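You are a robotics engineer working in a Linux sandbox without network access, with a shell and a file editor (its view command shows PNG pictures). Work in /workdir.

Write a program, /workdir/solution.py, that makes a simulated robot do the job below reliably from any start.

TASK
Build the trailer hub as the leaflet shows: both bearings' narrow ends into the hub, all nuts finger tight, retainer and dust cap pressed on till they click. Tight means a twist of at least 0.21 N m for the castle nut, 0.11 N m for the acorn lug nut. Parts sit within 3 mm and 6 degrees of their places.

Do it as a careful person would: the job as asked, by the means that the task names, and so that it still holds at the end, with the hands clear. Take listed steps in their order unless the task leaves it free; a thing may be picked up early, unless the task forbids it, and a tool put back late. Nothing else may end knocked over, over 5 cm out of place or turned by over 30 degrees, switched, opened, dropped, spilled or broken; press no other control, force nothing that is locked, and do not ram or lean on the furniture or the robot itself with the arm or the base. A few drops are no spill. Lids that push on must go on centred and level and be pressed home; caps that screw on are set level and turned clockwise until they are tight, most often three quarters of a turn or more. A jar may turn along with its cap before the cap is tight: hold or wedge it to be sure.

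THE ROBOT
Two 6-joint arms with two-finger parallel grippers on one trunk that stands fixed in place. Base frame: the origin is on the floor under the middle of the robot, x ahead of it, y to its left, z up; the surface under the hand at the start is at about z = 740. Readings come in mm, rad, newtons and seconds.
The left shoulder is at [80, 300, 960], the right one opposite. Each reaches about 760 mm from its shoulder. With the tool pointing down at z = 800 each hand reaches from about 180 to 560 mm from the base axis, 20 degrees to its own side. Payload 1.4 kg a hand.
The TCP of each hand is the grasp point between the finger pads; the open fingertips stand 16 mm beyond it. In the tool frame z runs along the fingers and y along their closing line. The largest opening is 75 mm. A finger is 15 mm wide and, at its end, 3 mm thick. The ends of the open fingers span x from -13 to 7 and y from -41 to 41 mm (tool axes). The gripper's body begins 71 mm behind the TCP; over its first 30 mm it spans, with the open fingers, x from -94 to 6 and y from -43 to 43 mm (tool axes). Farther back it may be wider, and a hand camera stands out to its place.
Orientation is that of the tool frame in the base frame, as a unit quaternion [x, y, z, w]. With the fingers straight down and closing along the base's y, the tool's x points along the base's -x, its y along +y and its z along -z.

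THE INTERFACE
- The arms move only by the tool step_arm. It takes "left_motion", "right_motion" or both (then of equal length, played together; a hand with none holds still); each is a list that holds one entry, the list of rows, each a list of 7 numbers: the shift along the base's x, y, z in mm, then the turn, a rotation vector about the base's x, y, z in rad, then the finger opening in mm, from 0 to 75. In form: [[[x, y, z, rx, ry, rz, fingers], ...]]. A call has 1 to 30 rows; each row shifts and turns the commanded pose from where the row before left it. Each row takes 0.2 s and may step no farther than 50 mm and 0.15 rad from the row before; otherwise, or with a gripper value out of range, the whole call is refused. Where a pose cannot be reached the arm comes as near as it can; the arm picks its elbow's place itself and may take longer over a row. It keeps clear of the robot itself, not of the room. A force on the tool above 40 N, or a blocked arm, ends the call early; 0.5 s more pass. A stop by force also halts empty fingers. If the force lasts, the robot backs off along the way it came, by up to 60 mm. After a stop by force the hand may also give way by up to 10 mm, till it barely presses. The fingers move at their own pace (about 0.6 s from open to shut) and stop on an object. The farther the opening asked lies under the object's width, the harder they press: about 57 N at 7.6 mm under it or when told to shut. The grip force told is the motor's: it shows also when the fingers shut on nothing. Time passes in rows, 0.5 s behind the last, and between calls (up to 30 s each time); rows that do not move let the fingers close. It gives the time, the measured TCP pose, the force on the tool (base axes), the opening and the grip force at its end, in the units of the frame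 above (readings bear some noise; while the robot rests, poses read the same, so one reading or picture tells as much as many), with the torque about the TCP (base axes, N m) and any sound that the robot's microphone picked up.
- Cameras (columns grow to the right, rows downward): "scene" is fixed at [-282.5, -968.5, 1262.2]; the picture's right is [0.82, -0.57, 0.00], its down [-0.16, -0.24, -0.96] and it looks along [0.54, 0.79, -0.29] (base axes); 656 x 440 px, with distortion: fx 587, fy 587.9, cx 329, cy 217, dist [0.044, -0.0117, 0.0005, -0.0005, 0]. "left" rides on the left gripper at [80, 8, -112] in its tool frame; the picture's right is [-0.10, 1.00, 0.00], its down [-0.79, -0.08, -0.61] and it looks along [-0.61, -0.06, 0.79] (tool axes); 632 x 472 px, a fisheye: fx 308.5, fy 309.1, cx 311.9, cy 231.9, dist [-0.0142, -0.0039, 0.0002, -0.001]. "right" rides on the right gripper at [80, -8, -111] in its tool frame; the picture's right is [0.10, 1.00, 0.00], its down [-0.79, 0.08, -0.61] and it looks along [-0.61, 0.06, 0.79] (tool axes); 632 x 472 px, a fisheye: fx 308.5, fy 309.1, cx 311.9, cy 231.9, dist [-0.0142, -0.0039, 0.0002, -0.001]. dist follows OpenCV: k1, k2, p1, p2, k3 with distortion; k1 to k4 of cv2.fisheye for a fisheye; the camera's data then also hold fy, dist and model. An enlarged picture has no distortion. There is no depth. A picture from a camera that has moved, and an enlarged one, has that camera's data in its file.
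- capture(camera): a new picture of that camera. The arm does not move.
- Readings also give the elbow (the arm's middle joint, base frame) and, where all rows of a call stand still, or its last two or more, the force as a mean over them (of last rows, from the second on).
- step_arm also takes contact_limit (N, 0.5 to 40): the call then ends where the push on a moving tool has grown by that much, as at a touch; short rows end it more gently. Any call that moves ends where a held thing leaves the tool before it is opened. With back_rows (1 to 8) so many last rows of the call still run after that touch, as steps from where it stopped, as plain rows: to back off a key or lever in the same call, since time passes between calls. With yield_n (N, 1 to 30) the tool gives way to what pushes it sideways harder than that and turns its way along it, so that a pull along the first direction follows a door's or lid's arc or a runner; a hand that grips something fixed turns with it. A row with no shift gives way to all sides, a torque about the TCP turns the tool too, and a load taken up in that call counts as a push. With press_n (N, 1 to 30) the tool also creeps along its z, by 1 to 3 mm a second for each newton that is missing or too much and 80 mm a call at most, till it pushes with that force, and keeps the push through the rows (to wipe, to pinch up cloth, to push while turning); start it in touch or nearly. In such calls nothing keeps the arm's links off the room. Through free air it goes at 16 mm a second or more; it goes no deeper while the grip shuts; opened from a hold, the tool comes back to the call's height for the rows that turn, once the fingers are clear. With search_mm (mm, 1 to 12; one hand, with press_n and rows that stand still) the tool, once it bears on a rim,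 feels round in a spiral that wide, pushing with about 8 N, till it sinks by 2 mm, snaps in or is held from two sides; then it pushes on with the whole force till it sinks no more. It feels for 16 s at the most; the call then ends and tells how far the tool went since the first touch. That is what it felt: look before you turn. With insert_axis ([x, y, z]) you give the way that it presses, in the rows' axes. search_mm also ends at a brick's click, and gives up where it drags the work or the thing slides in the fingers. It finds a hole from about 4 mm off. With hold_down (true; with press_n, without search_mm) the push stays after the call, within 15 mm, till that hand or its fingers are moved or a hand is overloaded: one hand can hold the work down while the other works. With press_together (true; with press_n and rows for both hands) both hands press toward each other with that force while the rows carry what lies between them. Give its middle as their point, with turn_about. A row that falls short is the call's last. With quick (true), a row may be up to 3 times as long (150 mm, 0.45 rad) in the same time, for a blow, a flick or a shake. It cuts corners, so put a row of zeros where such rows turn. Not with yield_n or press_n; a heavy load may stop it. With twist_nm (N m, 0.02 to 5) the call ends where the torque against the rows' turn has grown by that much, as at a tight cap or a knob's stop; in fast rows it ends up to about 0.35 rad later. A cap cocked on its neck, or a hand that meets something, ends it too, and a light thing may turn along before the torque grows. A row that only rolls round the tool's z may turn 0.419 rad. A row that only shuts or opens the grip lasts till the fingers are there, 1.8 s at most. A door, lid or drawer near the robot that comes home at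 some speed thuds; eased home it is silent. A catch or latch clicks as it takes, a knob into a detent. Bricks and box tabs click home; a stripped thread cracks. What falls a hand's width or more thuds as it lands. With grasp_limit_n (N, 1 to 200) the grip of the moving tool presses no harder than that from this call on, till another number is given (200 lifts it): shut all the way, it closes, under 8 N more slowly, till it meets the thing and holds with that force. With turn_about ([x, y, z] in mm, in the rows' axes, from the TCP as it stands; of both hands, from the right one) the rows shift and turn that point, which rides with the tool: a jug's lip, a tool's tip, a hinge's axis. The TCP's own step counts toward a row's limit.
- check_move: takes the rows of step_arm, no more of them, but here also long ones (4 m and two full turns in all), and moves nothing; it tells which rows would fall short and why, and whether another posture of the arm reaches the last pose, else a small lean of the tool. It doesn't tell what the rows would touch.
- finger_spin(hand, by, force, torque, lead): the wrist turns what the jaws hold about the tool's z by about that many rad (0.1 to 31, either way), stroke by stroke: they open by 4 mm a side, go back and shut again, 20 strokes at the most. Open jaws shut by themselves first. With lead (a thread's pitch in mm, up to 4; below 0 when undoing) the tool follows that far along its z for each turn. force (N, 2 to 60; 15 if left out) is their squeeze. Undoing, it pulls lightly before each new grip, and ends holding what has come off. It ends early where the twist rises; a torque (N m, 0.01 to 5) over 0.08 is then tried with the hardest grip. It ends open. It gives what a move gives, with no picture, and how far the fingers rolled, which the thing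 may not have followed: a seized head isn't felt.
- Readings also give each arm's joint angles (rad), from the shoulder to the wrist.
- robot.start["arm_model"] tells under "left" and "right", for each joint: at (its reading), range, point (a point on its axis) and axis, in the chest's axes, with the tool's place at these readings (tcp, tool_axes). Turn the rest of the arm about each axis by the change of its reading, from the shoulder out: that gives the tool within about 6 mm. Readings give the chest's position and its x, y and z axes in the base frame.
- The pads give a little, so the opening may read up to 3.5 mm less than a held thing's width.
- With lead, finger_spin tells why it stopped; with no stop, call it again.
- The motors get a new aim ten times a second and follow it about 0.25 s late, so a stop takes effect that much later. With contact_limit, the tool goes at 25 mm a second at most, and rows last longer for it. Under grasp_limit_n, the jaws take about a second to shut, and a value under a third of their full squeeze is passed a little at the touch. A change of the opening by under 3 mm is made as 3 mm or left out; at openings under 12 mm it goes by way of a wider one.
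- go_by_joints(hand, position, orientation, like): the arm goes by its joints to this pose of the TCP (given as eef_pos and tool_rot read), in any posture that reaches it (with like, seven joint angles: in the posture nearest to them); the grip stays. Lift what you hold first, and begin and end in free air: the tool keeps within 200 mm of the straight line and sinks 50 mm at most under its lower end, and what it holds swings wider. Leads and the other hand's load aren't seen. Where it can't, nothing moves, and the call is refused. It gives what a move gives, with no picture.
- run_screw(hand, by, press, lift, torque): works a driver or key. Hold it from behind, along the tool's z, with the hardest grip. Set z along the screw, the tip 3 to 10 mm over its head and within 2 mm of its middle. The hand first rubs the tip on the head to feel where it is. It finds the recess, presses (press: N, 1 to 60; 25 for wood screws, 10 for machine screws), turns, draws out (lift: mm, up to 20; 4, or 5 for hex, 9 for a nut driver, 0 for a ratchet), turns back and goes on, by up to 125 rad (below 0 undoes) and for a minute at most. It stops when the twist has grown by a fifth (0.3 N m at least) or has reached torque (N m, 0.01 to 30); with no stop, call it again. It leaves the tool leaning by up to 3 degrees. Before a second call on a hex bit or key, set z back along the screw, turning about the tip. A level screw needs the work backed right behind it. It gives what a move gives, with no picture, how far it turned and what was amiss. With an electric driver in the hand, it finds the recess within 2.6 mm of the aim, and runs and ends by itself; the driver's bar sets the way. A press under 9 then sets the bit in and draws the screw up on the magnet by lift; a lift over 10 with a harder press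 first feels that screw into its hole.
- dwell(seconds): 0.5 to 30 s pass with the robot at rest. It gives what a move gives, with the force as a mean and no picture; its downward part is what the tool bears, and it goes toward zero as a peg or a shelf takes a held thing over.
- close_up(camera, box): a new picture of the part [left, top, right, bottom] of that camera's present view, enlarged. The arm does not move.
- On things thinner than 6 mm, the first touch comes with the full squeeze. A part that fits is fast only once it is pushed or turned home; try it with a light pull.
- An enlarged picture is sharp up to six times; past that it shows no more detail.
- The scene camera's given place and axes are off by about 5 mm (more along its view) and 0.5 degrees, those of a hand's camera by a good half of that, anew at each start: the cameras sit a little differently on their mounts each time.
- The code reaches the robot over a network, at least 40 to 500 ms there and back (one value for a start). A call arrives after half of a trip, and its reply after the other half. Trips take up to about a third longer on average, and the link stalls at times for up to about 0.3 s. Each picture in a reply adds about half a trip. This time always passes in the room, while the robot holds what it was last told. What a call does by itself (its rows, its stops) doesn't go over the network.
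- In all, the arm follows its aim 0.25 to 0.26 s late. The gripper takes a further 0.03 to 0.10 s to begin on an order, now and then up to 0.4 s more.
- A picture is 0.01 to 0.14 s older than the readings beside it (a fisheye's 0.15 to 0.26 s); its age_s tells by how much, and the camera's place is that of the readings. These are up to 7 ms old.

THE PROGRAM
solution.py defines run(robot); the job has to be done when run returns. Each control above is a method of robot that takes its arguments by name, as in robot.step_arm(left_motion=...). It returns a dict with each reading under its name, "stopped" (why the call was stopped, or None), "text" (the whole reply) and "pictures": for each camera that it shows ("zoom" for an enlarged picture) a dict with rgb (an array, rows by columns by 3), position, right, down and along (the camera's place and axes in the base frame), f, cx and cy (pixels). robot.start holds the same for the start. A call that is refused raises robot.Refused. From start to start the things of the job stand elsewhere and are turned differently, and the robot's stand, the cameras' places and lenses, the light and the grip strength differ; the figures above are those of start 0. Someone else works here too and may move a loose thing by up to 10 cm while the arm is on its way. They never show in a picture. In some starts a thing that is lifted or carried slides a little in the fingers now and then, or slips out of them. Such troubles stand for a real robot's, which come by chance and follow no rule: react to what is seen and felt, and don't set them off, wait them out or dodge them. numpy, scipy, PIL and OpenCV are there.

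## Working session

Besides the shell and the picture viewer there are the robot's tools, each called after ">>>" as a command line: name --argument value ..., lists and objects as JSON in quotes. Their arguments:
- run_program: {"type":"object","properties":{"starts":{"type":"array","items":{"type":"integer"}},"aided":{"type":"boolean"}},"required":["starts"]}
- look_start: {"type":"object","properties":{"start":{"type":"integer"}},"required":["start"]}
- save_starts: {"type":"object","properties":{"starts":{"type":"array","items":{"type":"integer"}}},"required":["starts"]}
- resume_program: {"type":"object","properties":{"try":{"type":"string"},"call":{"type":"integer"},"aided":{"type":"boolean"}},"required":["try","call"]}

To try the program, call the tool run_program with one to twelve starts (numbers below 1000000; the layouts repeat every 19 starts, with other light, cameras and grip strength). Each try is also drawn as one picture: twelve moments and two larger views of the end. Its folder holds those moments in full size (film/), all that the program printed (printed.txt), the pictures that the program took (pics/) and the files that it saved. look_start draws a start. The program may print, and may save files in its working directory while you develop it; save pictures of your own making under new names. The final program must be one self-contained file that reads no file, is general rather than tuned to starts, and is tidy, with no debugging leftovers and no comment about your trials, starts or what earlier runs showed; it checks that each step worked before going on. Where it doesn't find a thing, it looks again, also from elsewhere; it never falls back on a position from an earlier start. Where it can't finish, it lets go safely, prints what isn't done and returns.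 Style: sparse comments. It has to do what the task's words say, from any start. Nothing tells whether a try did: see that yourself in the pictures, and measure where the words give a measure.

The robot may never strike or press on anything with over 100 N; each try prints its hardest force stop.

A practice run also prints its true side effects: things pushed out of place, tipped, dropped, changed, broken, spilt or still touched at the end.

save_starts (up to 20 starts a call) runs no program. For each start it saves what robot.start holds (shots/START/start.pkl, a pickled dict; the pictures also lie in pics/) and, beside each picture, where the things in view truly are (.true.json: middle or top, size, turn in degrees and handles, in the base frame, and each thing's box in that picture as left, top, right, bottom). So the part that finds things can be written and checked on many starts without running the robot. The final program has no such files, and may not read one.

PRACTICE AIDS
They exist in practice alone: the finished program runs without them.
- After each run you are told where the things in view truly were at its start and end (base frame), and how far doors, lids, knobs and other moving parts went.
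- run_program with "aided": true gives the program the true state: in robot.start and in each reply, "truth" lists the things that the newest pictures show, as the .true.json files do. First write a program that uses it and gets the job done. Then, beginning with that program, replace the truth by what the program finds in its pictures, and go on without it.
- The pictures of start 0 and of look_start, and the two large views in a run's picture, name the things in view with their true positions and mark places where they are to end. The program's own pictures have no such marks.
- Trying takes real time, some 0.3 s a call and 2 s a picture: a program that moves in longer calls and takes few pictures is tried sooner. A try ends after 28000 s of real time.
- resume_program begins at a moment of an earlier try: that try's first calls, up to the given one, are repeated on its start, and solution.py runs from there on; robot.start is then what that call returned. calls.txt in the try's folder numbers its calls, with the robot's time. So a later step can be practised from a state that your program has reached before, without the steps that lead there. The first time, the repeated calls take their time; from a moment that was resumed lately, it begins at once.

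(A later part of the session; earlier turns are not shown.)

```bash
cd /workdir; wc -l src/*; ls dev runs | head -150
```

```text
    78 src/1_geometry.py
   172 src/2_shapes.py
   156 src/3_pictures.py
   261 src/4_arm.py
   119 src/5_room.py
    91 src/6_job.py
   414 src/6b_survey.py
   302 src/7_skills.py
   334 src/8_fit.py
   209 src/9_run.py
  2136 total
dev:
__pycache__
aid.py
arm0.py
base0.py
bundle1.py
bundle2.py
cam.py
d1.py
d2.py
d3.py
d4.py
d5.py
d6.py
devtools.py
dry.py
exp.py
fake.py
kcal.py
kin.py
lib.py
mont.py
mv.py
mv2.py
old
pv.py
shapes.py
snap
t_cal.py
t_cal2.py
t_fing.py
t_fric.py
t_fric2.py
t_id.py
t_lug.py
t_seal.py
t_seal2.py
t_survey.py
truth.pkl
vis.py
vtool.py
x1.py
x10.py
x11.py
x12.py
x13.py
x14.py
x15.py
x16.py
x17.py
x2.py
x3.py
x4.py
x5.py
x6.py
x7.py
x8.py
x9.py

runs:
002_start0
003_start0
004_start0
005_start0
005_start5
006_start0
007_start1
007_start2
008_start0
008_start1
009_start0
009_start1
009_start3
009_start5
010_start13
010_start2
011_start2
012_start2
013_start2
014_start2
015_start2
016_start2
017_start2
018_start2
019_start2
020_start2
021_start2
022_start2
023_start2
024_start2
025_start2
026_start2
027_start2
028_start2
029_start2
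030_start2
031_start2
032_start2
033_start2
034_start2
035_start2
036_start2
037_start2
038_start2
039_start0
040_start2
041_start2
042_start2
043_start4
043_start9
044_start0
044_start1
044_start10
044_start11
044_start12
044_start13
044_start3
044_start5
044_start6
044_start7
044_start8
044_start9
045_start9
046_start0
046_start1
046_start10
046_start11
046_start12
046_start15
046_start3
046_start5
046_start6
046_start7
047_start2
048_start19
048_start21
048_start24
048_start27
048_start29
048_start32
049_start27
049_start32
049_start38
049_start40
049_start42
049_start43
049_start48
049_start49
```

```bash
cd /workdir; cat src/4_arm.py
```

```text
# ---------------------------------------------------------------- arms

DOWN = np.diag([-1.0, 1, -1])
PINCH = np.array([2.0, 0, 11])
LOWEST = np.array([-2.58, -1.53, 0.04, -1.53, 0.04, -2.05])
HIGHEST = np.array([3.01, 2.05, 3.05, 1.53, 3.10, 2.05])
EASY = np.maximum(LOWEST, [-9, -0.65, 0.42, -9, 0.3, -9]), np.minimum(HIGHEST, [9, 9, 9, 9, 2.84, 9])
STIFFNESS = np.array([75, 75, 75, 20, 10, 10])
SAG = np.array([0, 2, 3, 0, 0, 0]) / 1000
LINKS = np.array([[0, 0, 0], [20, 0, 0], [0, 0, 264], [245, 0, 60], [74, 0, 0], [0, 0, 0]])
AXES = (2, 1, 1, 1, 2, 0)
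PARKED = np.array([-0.5, -0.35, 1.6, 0.9, 1.57, 0])


class Trouble(Exception):
    """A step did not go as meant and has to be taken up anew."""


def about(axis, a):
    R, i, j = np.zeros(np.shape(a) + (3, 3)), (axis + 1) % 3, (axis + 2) % 3
    R[..., axis, axis], R[..., j, i], R[..., i, j] = 1, np.sin(a), -np.sin(a)
    R[..., i, i] = R[..., j, j] = np.cos(a)
    return R


def shoulder(side):
    return np.array([60, 300 * side, 960.0])


def senses(side):
    return np.array([-side, 1, 1, 1, side, -side])


def frames(side, q):
    """The place and axes of each joint and, last, of the tool; q may hold many postures."""
    turns = (q - np.array([0, 0, 1, 0, 1, 0]) * np.pi / 2) * senses(side)
    chain = [(shoulder(side), np.eye(3))]
    for k, (link, axis) in enumerate(zip(LINKS, AXES)):
        p, R = chain[-1]
        chain.append((p + R @ link, R @ about(axis, turns[..., k])))
    p, R = chain[-1]
    return chain[1:] + [(p + R @ [166.3, 0, -44], R @ about(1, np.pi / 2))]


def forward(side, q):
    return Pose(*frames(side, q)[-1])


def jacobian(side, q, point):
    joints = frames(side, q)[:6]
    axes = np.array([R[:, axis] * sense for (_, R), axis, sense in zip(joints, AXES, senses(side))])
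    return np.hstack([np.cross(axes, point - np.array([p for p, _ in joints])), axes]).T


def friction(side, q):
    """How far each joint lags behind its aim; the more, the more of the gripper's weight it bears."""
    lever = abs(jacobian(side, q, forward(side, q) @ [-40, 0, -100])[2])
    return ([5.3, 0, 12, 9.8, 7.3, 9.4] + lever * [0, 0.054, 0.016, 0.07, 0.3, 0]) / 1000


def inverse(side, pose):
    """The joint angles for a tool pose; out of reach, the elbow's angle falls below its range."""
    w = pose @ [-44, 0, -166.3] - shoulder(side)
    yaw = math.atan2(w[1], w[0])
    M = about(2, -yaw) @ pose.R @ about(1, -np.pi / 2)
    pitch = math.atan2(-M[2, 0], M[0, 0])
    x, z = math.hypot(w[0], w[1]) - 20 - 74 * math.cos(pitch), w[2] + 74 * math.sin(pitch)
    forearm = math.hypot(245, 60)
    cos = (x * x + z * z - 264 ** 2 - forearm ** 2) / (2 * 264 * forearm)
    bend = math.acos(max(cos, -1)) if cos < 1 else -math.acosh(cos)
    lift = math.atan2(x, z) - math.atan2(forearm * math.sin(bend), 264 + forearm * math.cos(bend))
    elbow = bend + math.atan2(60, 245)
    return np.array([-side * yaw, lift, elbow, pitch - lift - elbow + np.pi / 2,
                     side * math.asin(np.clip(M[1, 0], -1, 1)) + np.pi / 2, -side * math.atan2(-M[1, 2], M[1, 1])])


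def ease(q):
    """How far a posture is from the joints' stops, the stretched elbow and the folded wrist."""
    return np.minimum(q - EASY[0], EASY[1] - q).min(-1)


def tool_axes(heading, lean):
    """Pointing down and, by lean, out toward heading; the camera stays behind."""
    return about(2, heading) @ about(1, -lean) @ DOWN


def between(a, b, step=25.0):
    d, r = b.p - a.p, rotvec(b.R @ a.R.T)
    n = int(max(np.linalg.norm(d) / step, np.linalg.norm(r) / 0.12)) + 1
    return [Pose(a.p + t * d, turn(t * r) @ a.R) for t in np.arange(1, n + 1) / n]


def camera_of(data):
    u, _, v = np.linalg.svd(np.array([data["right"], data["down"], data["along"]]).T)
    return Pose(data["position"], u @ v)


class Hand:
    """One arm with its gripper and camera. Its aims lead the joints by as much as friction holds them back."""

    def __init__(self, robot, name):
        self.robot, self.name, self.side = robot, name, 1 if name == "left" else -1
        self.reply, self.lens = robot.start, robot.start["pictures"][name]
        self.read = np.delete(self.reply[name + "_joint angles"], 2)
        self.offsets, self.local, self.heard = np.zeros(6), np.zeros(6), []
        self.mount = self.given = forward(self.side, self.read).inv @ camera_of(self.lens)
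        self.aim, self.adrift = self.read, True
        self.opening, self.held, self.hold = 75.0, None, None

    @property
    def q(self):
        return self.read + self.offsets + self.local

    @property
    def pose(self):
        return forward(self.side, self.q)

    @property
    def width(self):
        return self.reply[self.name + "_gripper_width"]

    @property  #dev
    def force(self):  #dev
        return np.array(self.reply[self.name + "_ft_force"])  #dev

    @property
    def part(self):
        return self.pose @ self.hold

    def register(self, seen, known):
        """Bend the joints' offsets, for the work at this spot, so that a point is seen where it is known to be."""
        self.local = self.local + np.linalg.solve(jacobian(self.side, self.q, seen), np.r_[known - seen, 0, 0, 0])

    def balanced(self, q, force=np.zeros(3), point=PINCH):
        """The aim at which the arm rests at a posture with its load, and bears on a point with a force."""
        tool = forward(self.side, q)
        torque = jacobian(self.side, q, tool @ point)[:3].T @ force
        if self.held:
            torque += jacobian(self.side, q, tool @ self.hold @ (self.held.kind.middle * Z))[2] * self.held.kind.weight
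        return q - self.offsets - self.local - SAG + torque / 1000 / STIFFNESS

    def call(self, control, **arguments):
        try:
            self.reply = getattr(self.robot, control)(**arguments)
        except self.robot.Refused as refusal:
            raise Trouble(str(refusal))
        self.read = np.delete(self.reply[self.name + "_joint angles"], 2)
        self.heard += [line for line in self.reply["text"].splitlines() if line.startswith("heard")]
        odd = [l for l in self.reply['text'].splitlines() if not l.startswith(('time_s', 'left_', 'right_', 'chest', 'truth', 'left joints allow', 'right joints allow'))]  #dev
        if odd: log('   !', odd)  #dev

    def send(self, aims, **options):
        rows, a, pace = [], forward(self.side, self.aim), 3 if options.get("quick") else 1
        before = self.read  #dev
        for aim in aims:
            b = forward(self.side, aim)
            d, r = b.p - a.p, rotvec(b.R @ a.R.T)
            n = int(max(np.linalg.norm(d) / 49, np.linalg.norm(r) / 0.148) / pace) + 1
            rows += [[*(d / n).tolist(), *(r / n).tolist(), float(self.opening)]] * n
            a = b
        for k in range(0, len(rows), 30):
            self.call("step_arm", **{self.name + "_motion": [rows[k:k + 30]]}, **options)
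            if self.reply["stopped"] or "short" in self.reply["text"]:
                self.aim, self.adrift = self.read, True
                raise Trouble(self.reply["stopped"] or "the arm fell short")
        import devtools; devtools.moved(self, before, aims)  #dev
        self.aim = np.array(aims[-1])

    def anchor(self):
        """In free air, make the commanded pose known again."""
        if self.adrift:
            aim = self.balanced(self.q)
            pose = forward(self.side, aim)
            with contextlib.suppress(Trouble):
                self.call("go_by_joints", hand=self.name, position=pose.p.tolist(),
                          orientation=Rotation.from_matrix(pose.R).as_quat().tolist(), like=np.insert(aim, 2, 0).tolist())
                self.aim, self.adrift = aim, False

    def follow(self, postures, wait=0, rest=2, force=np.zeros(3), **options):
        last, way, aims = self.q, np.zeros(6), []
        for q in postures:
            moves = abs(q - last) > 0.0015
            way, last = np.where(moves, np.sign(q - last), way), np.where(moves, q, last)
            aims.append(np.clip(self.balanced(q, force) + way * friction(self.side, q), LOWEST, HIGHEST))
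        self.send([self.balanced(self.q)] * wait + aims + aims[-1:] * rest, **options)

    def line(self, goal, step=25.0, **options):
        postures = [inverse(self.side, pose) for pose in between(self.pose, goal, step)]
        if ease(np.array(postures)).min() < -0.1:
            raise Trouble("out of reach")
        self.follow(postures, **options)

    def settle(self, goal, point=PINCH, weights=(1, 1, 0.5), rounds=5):
        """Trim the pose with as few joints as will do, for each that moves stops a little astray."""
        scale, extra = np.array([*weights, 45, 45, 25]), np.zeros(6)
        for _ in range(rounds):
            pose = self.pose
            miss = scale * np.r_[goal @ point - pose @ point, rotvec(goal.R @ pose.R.T)]
            J = scale[:, None] * jacobian(self.side, self.q, pose @ point)
            best = (miss @ miss - 0.15, np.zeros(6))
            for used in itertools.product((0, 1), repeat=6):
                step = np.linalg.lstsq(J * used, miss, rcond=None)[0]
                scatter = (J * used * (0.0013 + 0.08 * abs(step))) ** 2
                best = min(best, (((miss - J @ step) ** 2).sum() + scatter.sum(), step), key=lambda b: b[0])
            step = best[1]
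            log('   settle', miss, step * 1e3)  #dev
            if abs(step).max() < 1e-6:
                return
            q = self.q + step
            self.send([self.balanced(q) + extra + friction(self.side, q) * np.tanh(step / 0.002)] * 2)
            extra = np.clip(extra + np.where(abs(step) > 0.002, 0.7 * (q - self.q), 0), -0.015, 0.015)

    def push(self, force, point):
        """Bear down on something with a force."""
        give = np.linalg.solve(jacobian(self.side, self.q, self.pose @ point), np.r_[-Z, 0, 0, 0])
        start, end = self.aim, self.balanced(self.q, -force * Z, point) + friction(self.side, self.q) * np.tanh(give / 0.0007)
        self.send([(start + end) / 2, end, end, end])

    def drift(self, point):
        """How a point of the tool moves, and the tool turns, for each mm that the shoulder alone lowers it."""
        column = jacobian(self.side, self.q, self.pose @ point)[:, 1]
        return column / -column[2]

    def dip(self, depth, point, force=2.0):
        """Go down by the shoulder alone, so that no other joint strays."""
        joint = np.eye(6)[1]
        step = joint * depth / -jacobian(self.side, self.q, self.pose @ point)[2, 1]
        lead = joint * (friction(self.side, self.q) + 0.001)
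        self.send([self.balanced(self.q + share * step, -force * Z, point) + lead for share in (0.5, 1, 1, 1)])

    def relax(self):
        self.send([self.balanced(self.q)])

    def grip(self, opening, squeeze=200):
        self.opening = float(np.clip(opening, 0, 75))
        self.send([self.aim] * 3, grasp_limit_n=squeeze)

    @property
    def eye(self):
        return self.pose @ self.mount

    def look(self, *spots):
        """A picture: the whole view, or enlarged to take in the spots (point, radius)."""
        if spots:
            view, corners = Picture(self.lens, self.eye), []
            for point, radius in spots:
                half = view.f[0] * radius / np.linalg.norm(point - view.pose.p)
                corners += [view.project(point) + half, view.project(point) - half]
            size = np.array(view.rgb.shape[1::-1])
            low = np.clip(np.min(corners, 0), 0, size - 60)
            box = [*low, *np.clip(np.max(corners, 0), low + 60, size)]
        if spots and max(box[2] - box[0], box[3] - box[1]) < 380:
            reply = self.robot.close_up(camera=self.name, box=[int(b) for b in box])
        else:
            reply = self.robot.capture(camera=self.name)
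        data = reply["pictures"].get("zoom") or reply["pictures"][self.name]
        self.read = inverse(self.side, camera_of(data) @ self.given.inv)
        import devtools; devtools.keep(dict(data=data, side=self.side, read=self.read, offsets=self.offsets + self.local, mount=(self.mount.p, self.mount.R), width=self.width, truth=reply.get('truth'), t=self.reply['time_s'])); self.truth = reply.get('truth')  #dev
        return Picture(data, self.eye)
```

```bash
cd /workdir; cat src/7_skills.py
```

```text
# ---------------------------------------------------------------- taking and setting down

LEANS = np.r_[-175:180:10, -90, 0, 90, 180] * DEGREE
Grasp = collections.namedtuple("Grasp", "cost tool gape")


class Missing(Trouble):
    """A thing is not where it was believed to be."""

    def __init__(self, thing):
        super().__init__("cannot find the " + thing.kind.name)
        self.thing = thing


class Blocked(Trouble):
    """No hand can get at a thing."""


def endwise(hold):
    return abs(hold.axis[1]) > 0.7


def lean_of(hold):
    """How far the tool leans from the axis of what it holds, in whole steps of five degrees."""
    return 180 if endwise(hold) else 5 * round(math.atan2(-hold.axis[0], -hold.axis[2]) / DEGREE / 5)


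def cheapest(grasps):
    best = min(grasps, key=lambda grasp: grasp.cost, default=None)
    if best is None:
        raise Trouble("no free grasp")
    return best


def comfort(postures):
    return 0.4 * abs(postures[0][5]) + 4 * max(0, 0.35 - ease(postures).min())


class Handling(Survey):
    @staticmethod
    def pinches(thing, suits):
        """The ways to pinch a thing with the jaws square to it, as (cost, tool axes, point, width)."""
        kind, axis = thing.kind, thing.pose.axis
        lying, level = abs(axis[2]) < 0.6, kind.posed(thing.centre, axis).R
        frame, step = (thing.pose.R, 60) if kind.sides == 6 and not lying else (level, 20)
        width = 2 * kind.radius if lying and kind.sides == 6 else kind.width
        places = (20, 14, 25) if kind is lug and lying else (kind.pinch,)
        for lean, spin in itertools.product(LEANS, range(0, 360, step)):
            if suits(round(lean / DEGREE)):
                R = frame @ tool_axes(spin * DEGREE, lean)
                if R[2, 2] < -0.55 and abs(R[2, 1]) < (0.4 if lying else 0.65):
                    for place in places:
                        yield 2 * abs(R[2, 1]) * (1 + 2 * lying) + 0.6 * (place != places[0]), R, thing.pose @ (place * Z), width
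        if kind is lug and lying and suits(180):
            for lean, spin in itertools.product(np.arange(-50, 51, 10) * DEGREE, (-np.pi / 2, np.pi / 2)):
                yield 3, level @ about(1, -np.pi / 2) @ tool_axes(spin, lean), thing.centre, kind.height

    def grasps(self, hand, thing, suits=lambda lean: True):
        """The free grasps of a thing; the fingers open less wide and go less deep where there is little room."""
        flat = thing.kind is washer and thing.pose.axis[2] > 0.6 and thing.pose.p[2] < self.ground(thing.centre) + 4
        floor, found = self.ground(thing.centre) + (0.3 if flat else 1.8), []
        ways = [(cost, Pose(point - R @ PINCH, R), width) for cost, R, point, width in self.pinches(thing, suits)]
        ways = [way for way in ways if min(ease(inverse(hand.side, way[1].shifted(h * Z))) for h in (0, 45)) > 0.04]
        for extra, play, back in ((0, 14, 0), (1, 8, 0), (2.5, 6, 0 if flat else 2.5)):
            left = []
            for width in {way[2] for way in ways}:
                gape, group = min(75.0, width + play), [way for way in ways if way[2] == width]
                tips = gripper_balls(hand.side, gape)[:12]
                tools = [tool.shifted(-back * tool.axis) for _, tool, _ in group]
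                tools = [tool.shifted(-np.clip((floor - ((tool @ tips[:, :3])[:, 2] - tips[:, 3]).min()) / -tool.axis[2], 0, 8 - back)
                                      * (tool.axis if abs(tool.R[2, 1]) > 0.2 else Z * tool.axis[2])) for tool in tools]
                postures = np.array([[inverse(hand.side, tool.shifted(h * Z)) for h in (0, 10, 25, 45)] for tool in tools])
                rooms = self.room(hand, postures.reshape(-1, 6), gape, [thing], laden=False).reshape(-1, 4)
                for way, tool, q, room in zip(group, tools, postures, rooms):
                    if room[0] > 0.2 and room[1:].min() > 1.2:
                        cost = way[0] + extra + comfort(q) + 0.25 * max(0, 9 - room[1:].min())
                        found.append(Grasp(cost + self.random.uniform(0, self.setbacks), tool, gape))
                    elif room.min() > -8:
                        left.append(way)
            ways = left
        return found

    def see(self, hand, thing, reach, picture=None, others=()):
        """The pose of a thing that lies within reach mm of its believed place."""
        kind = thing.kind
        picture = picture or hand.look((thing.centre, kind.span + reach + 10))
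        ray = unit(thing.centre - picture.pose.p)
        poses, tilt = kind.spins(thing.pose), angle(thing.pose.axis, Z)
        if abs(thing.pose.axis[2]) < 0.6:
            poses += [thing.pose.turned(about(2, a), thing.centre) for a in (-0.2, 0.2, *(np.pi,) * (reach > 8))]
        elif 0.07 < tilt < 1:
            poses += kind.spins(thing.pose.turned(swing(thing.pose.axis, Z), thing.centre))
        guesses = [pose.shifted(ray * depth) for pose in poses for depth in ((0, -8, 8) if reach > 8 else (0,))]
        others = self.screens(hand) + list(others) + ([(STAND[4:5], self.stand.pose)] if self.on_spindle(thing.centre) else [])
        pose, score = locate(picture, kind, guesses, reach, (4, 0.06), others, tries=5 if reach > 8 else 3)
        log('  see', kind.name, pose and (pose.p - thing.pose.p, round(angle(pose.axis, Z) / DEGREE, 1)), score)  #dev
        if score < 0.4:
            raise Missing(thing)
        return kind.nearest(pose, thing.pose)

    def on_spindle(self, point):
        return np.linalg.norm((point - self.stand.pose.p)[:2]) < 22

    def feel(self, hand, picture, others=()):
        """Measure anew how the held thing sits in the fingers."""
        kind = hand.held.kind
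        if kind is seal and hand.width < 45:
            kind = Kind(kind.name, [Squashed(SEAL[0], (0.99, hand.width / 50, 1))], 25, kind.height)
            across = unit(np.cross(hand.hold.axis, np.cross(Y, hand.hold.axis)))
            hand.hold = Pose(hand.hold.p, np.c_[np.cross(across, hand.hold.axis), across, hand.hold.axis])
        others, guess = [self.screens(hand)[0], *others], hand.part
        pose, score = locate(picture, kind, kind.spins(guess) if kind is hub else [guess], 5, (3, 0.08), others)
        if score < 0.5:
            tipped = [guess.turned(turn(hand.pose.R[:, 1] * a), hand.pose @ PINCH) for a in np.arange(-0.6, 0.7, 0.15)]
            pose, score = max((pose, score), locate(picture, kind, tipped, 12, (3, 0.08), others), key=lambda fit: fit[1])
        if score < 0.3:
            raise Trouble("cannot make out the " + kind.name)
        hold = hand.pose.inv @ kind.nearest(pose, guess)
        log('  feel', kind.name, hold.p - hand.hold.p, rotvec(swing(hand.hold.axis, hold.axis)) / DEGREE, score, 'w', hand.width)  #dev
        hand.hold = hold

    @staticmethod
    def grasped(hand, kind):
        if kind is seal:
            return hand.reply[hand.name + "_gripper_force"] > 0.8
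        return 0.8 * kind.width - 2 < hand.width < 2 * max(kind.radius, kind.middle) + 2

    def take(self, hand, thing, choices):
        """Pick a thing up by the best of the grasps that choices(thing) offers."""
        kind = thing.kind
        self.make_way(hand)
        grasp = cheapest(choices(thing))
        for _ in range(3):
            hand.opening = grasp.gape
            self.travel(hand, grasp.tool.shifted(45 * Z))
            self.take_bearings(hand, thing, self.see(hand, thing, 24))
            before = grasp.tool
            grasp = cheapest(g._replace(cost=g.cost + 3 * angle(g.tool.R[:, 0], before.R[:, 0])) for g in choices(thing))
            if np.linalg.norm(rotvec(grasp.tool.R @ before.R.T)) < 0.4:
                break
        else:
            raise Trouble("no steady grasp")
        tool, hand.opening = grasp.tool, grasp.gape
        hold = tool.inv @ thing.pose
        hand.line(tool.shifted(14 * Z))
        seen = self.see(hand, thing, 7)
        if angle(seen.axis, thing.pose.axis) < 4 * DEGREE and abs(seen.axis[2]) > 0.6:
            seen = seen.turned(swing(seen.axis, thing.pose.axis), seen @ (kind.middle * Z))
        tool = seen @ hold.inv
        hover = tool.shifted(-4 * hand.drift(PINCH)[:3])
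        hand.line(hover.shifted(Z), step=6)
        hand.settle(hover, weights=(0.6, 0.6, 0.3), rounds=3)
        hand.dip(max(1.0, (hand.pose @ PINCH - tool @ PINCH)[2] - 0.6), PINCH, 0.5)
        if kind is washer and thing.pose.p[2] < self.ground(thing.centre) + 4:
            self.touch_down(hand, PINCH, 4)
        hand.relax()
        log('  gripping, miss', hand.pose.inv @ tool.p)  #dev
        hand.grip(34 if kind is seal else 0, 30 if kind is cap else 200)
        hand.held, hand.hold = thing, hand.pose.inv @ seen
        self.withdraw(hand)
        log('  lifted', kind.name, 'w', hand.width, hand.reply[hand.name + '_gripper_force'])  #dev
        if not self.grasped(hand, kind):
            raise Trouble("missed the " + kind.name)
        self.feel(hand, hand.look((hand.part @ (kind.middle * Z), kind.span + 18)))

    def withdraw(self, hand, rise=40):
        """Go straight up, and on till the fingers and what they hold are clear of the spindle."""
        low = hand.part.p if hand.held else hand.pose @ (16 * Z)
        if self.on_spindle(low):
            rise = max(rise, TABLE + 164 - low[2])
        rise = max(np.arange(rise, 0, -5), key=lambda h: ease(inverse(hand.side, hand.pose.shifted(h * Z))) > -0.08)
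        hand.line(hand.pose.shifted(rise * Z), step=12)

    def take_bearings(self, hand, thing, seen):
        """Make the hand's reckoning agree with the known place of a thing that it sees from near by."""
        kind, centre = thing.kind, seen @ (thing.kind.middle * Z)
        known = thing.centre.copy()
        if np.linalg.norm(centre[:2] - known[:2]) > 16:
            known[:2] = centre[:2]
        hand.register(centre, known)
        for level in (Z, -Z):
            if angle(seen.axis, level) < 4 * DEGREE:
                seen = seen.turned(swing(seen.axis, level), centre)
        thing.pose = seen.shifted(known - centre)

    @staticmethod
    def touch_down(hand, point, most, step=4.0):
        """Go down gently till something bears."""
        for _ in range(int(most / step) + 1):
            height = (hand.pose @ point)[2]
            hand.dip(step, point, 1.0)
            if height - (hand.pose @ point)[2] < 0.4 * step:
                break
        hand.relax()

    def let_go(self, hand, rise=45):
        thing, hand.held = hand.held, None
        thing.pose = hand.pose @ hand.hold
        hand.grip(max(hand.width, thing.kind.width) + 9)
        self.withdraw(hand, rise)

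    def free_spots(self, thing):
        """Places with nothing near, on the bare table or the bare board."""
        spots = np.array([(x, y, self.ground(np.array([x, y, 0]))) for x in range(270, 560, 22) for y in range(-160, 520, 22)])
        solids = [s for s in self.solids(self.left, [thing]) if s[7] < TABLE + 130]
        reach, free = thing.kind.span + 20, []
        for spot in spots[np.linalg.norm(spots[:, :2] - self.stand.pose.p[:2], axis=1) > 125 + thing.kind.span]:
            ring = [(x, y, 0) for x, y in polygon(reach - 8, 8)] + spot
            higher = [s for s in solids if s[8] > spot[2] + 1]
            clear = min(gaps(np.array([[[*spot[:2], min(s[8], spot[2] + 60), 0]]]), [s])[0] for s in higher)
            on_mat = self.mat[tuple(cell_of(ring).round().astype(int).T)].all()
            if clear > reach and on_mat and all(self.ground(p) == spot[2] for p in ring):
                free.append((spot, clear))
        return free

    def setting(self, hand, hold, rest):
        """The best (cost, tool pose) to set a held thing down as rest lies, turned about its axis at will."""
        kind, best = rest.kind, None
        lying, hold = abs(rest.pose.axis[2]) < 0.6, self.squared(hold)
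        for spin in range(0, 360, 180 if lying and not endwise(hold) else 30):
            tool = kind.posed(rest.centre, rest.pose.axis, spin * DEGREE) @ hold.inv
            postures = np.array([inverse(hand.side, tool.shifted(h * Z)) for h in (2, 40)])
            cost = comfort(postures) + endwise(hold) * 2 * angle(tool.axis, -Z)
            if tool.R[2, 2] < -0.55 and ease(postures).min() > 0.05 and (not best or cost < best[0]):
                gape = 10 + (kind.height if endwise(hold) else kind.width)
                low, high = self.room(hand, postures, gape, [rest], laden=False)
                cost += max(0, -1 - low)
                if low > -8 and high > 10 and (not best or cost < best[0]):
                    best = cost, tool
        return best

    @staticmethod
    def squared(hold):
        """The same hold with the thing's y as near as can be to the closing line."""
        line = X if endwise(hold) else Y
        across = unit(line - hold.axis * (hold.axis @ line))
        return Pose(hold.p, np.c_[np.cross(across, hold.axis), across, hold.axis])

    def handiness(self, thing):
        """How ill a thing lies for the left hand to take it from above; naught is best."""
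        leans = [abs(lean_of(grasp.tool.inv @ thing.pose)) for grasp in self.grasps(self.left, thing, lambda lean: abs(lean) < 140)]
        return min(leans) / 20 if leans else 9 + np.linalg.norm(thing.centre - self.stand.centre) / 100

    def rests(self, thing, worth):
        """Free places for a thing, with ways for it to lie there, in the order of their worth."""
        kind, up, rests = thing.kind, thing.pose.axis[2], []
        spots = sorted(self.free_spots(thing), key=lambda free: self.random.uniform(0, 60) - min(free[1], 70)
                       + 0.4 * abs(np.linalg.norm(free[0][:2] - shoulder(1)[:2]) - 390)
                       + 0.25 * np.linalg.norm(free[0] - thing.centre))
        for k, (spot, _) in enumerate(spots[:24]):
            toward = bearing_of(shoulder(1) - spot) + (0, 1.3, 0, -1.3, 0, np.pi)[k % 6] + self.random.uniform(-0.6, 0.6)
            level = np.array([math.cos(toward), math.sin(toward), 0])
            for axis in [Z] if up > 0.6 and kind is not lug else [Z, level] if up > -0.6 or kind is lug else [level, -Z]:
                rest = Thing(kind, kind.posed(spot + kind.rise(axis) * Z, axis, np.pi / 6))
                self.things[self.things.index(thing)] = rest
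                rests.append((worth(rest) + len(rests) / 30, rest))
                self.things[self.things.index(rest)] = thing
        return sorted(rests, key=lambda rest: rest[0])

    def best_setting(self, hand, hold, rests):
        fits = ((value, self.setting(hand, hold, rest)) for value, rest in rests)
        found = list(itertools.islice(((value + fit[0], fit[1]) for value, fit in fits if fit), 3))
        return min(found, key=lambda fit: fit[0]) if found else None

    def restage(self, thing, worth):
        """Move a thing, with either hand, to a free place and a way of lying that worth(thing) rates best."""
        rests = self.rests(thing, worth)

        def choices(hand):
            settings, options = {}, []
            for grasp in self.grasps(hand, thing):
                hold = grasp.tool.inv @ thing.pose
                way = lean_of(hold), round(hold.axis[1])
                if way not in settings:
                    settings[way] = self.best_setting(hand, hold, rests)
                if settings[way]:
                    options.append(grasp._replace(cost=grasp.cost + settings[way][0] + angle(grasp.tool.axis, -Z)))
            return options

        plans = [(cheapest(options).cost, hand) for hand in self.hands for options in [choices(hand)] if options]
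        if not plans:
            raise Blocked("cannot get at the " + thing.kind.name)
        hand = min(plans, key=lambda plan: plan[0])[1]
        log('restage', thing.kind.name, thing.centre, [(round(float(c), 1), h.name) for c, h in plans], 'rests', np.array([r[0] for r in rests[:6]]))  #dev
        self.take(hand, thing, lambda _: choices(hand))
        self.put(hand, rests)

    def put(self, hand, rests):
        thing, plan = hand.held, self.best_setting(hand, hand.hold, rests)
        if not plan:
            raise Trouble("nowhere to put the " + thing.kind.name)
        tool = plan[1]
        self.travel(hand, tool.shifted(35 * Z))
        hand.line(tool.shifted(8 * Z), step=10)
        self.touch_down(hand, hand.hold.p, 24)
        self.let_go(hand)
        seen = self.see(hand, thing, 12)
        centre = seen @ (thing.kind.middle * Z)
        thing.pose = seen.shifted((self.ground(centre) + thing.kind.rise(seen.axis) - centre[2]) * Z)
        log('  put', thing.kind.name, thing.centre, thing.pose.axis)  #dev
```

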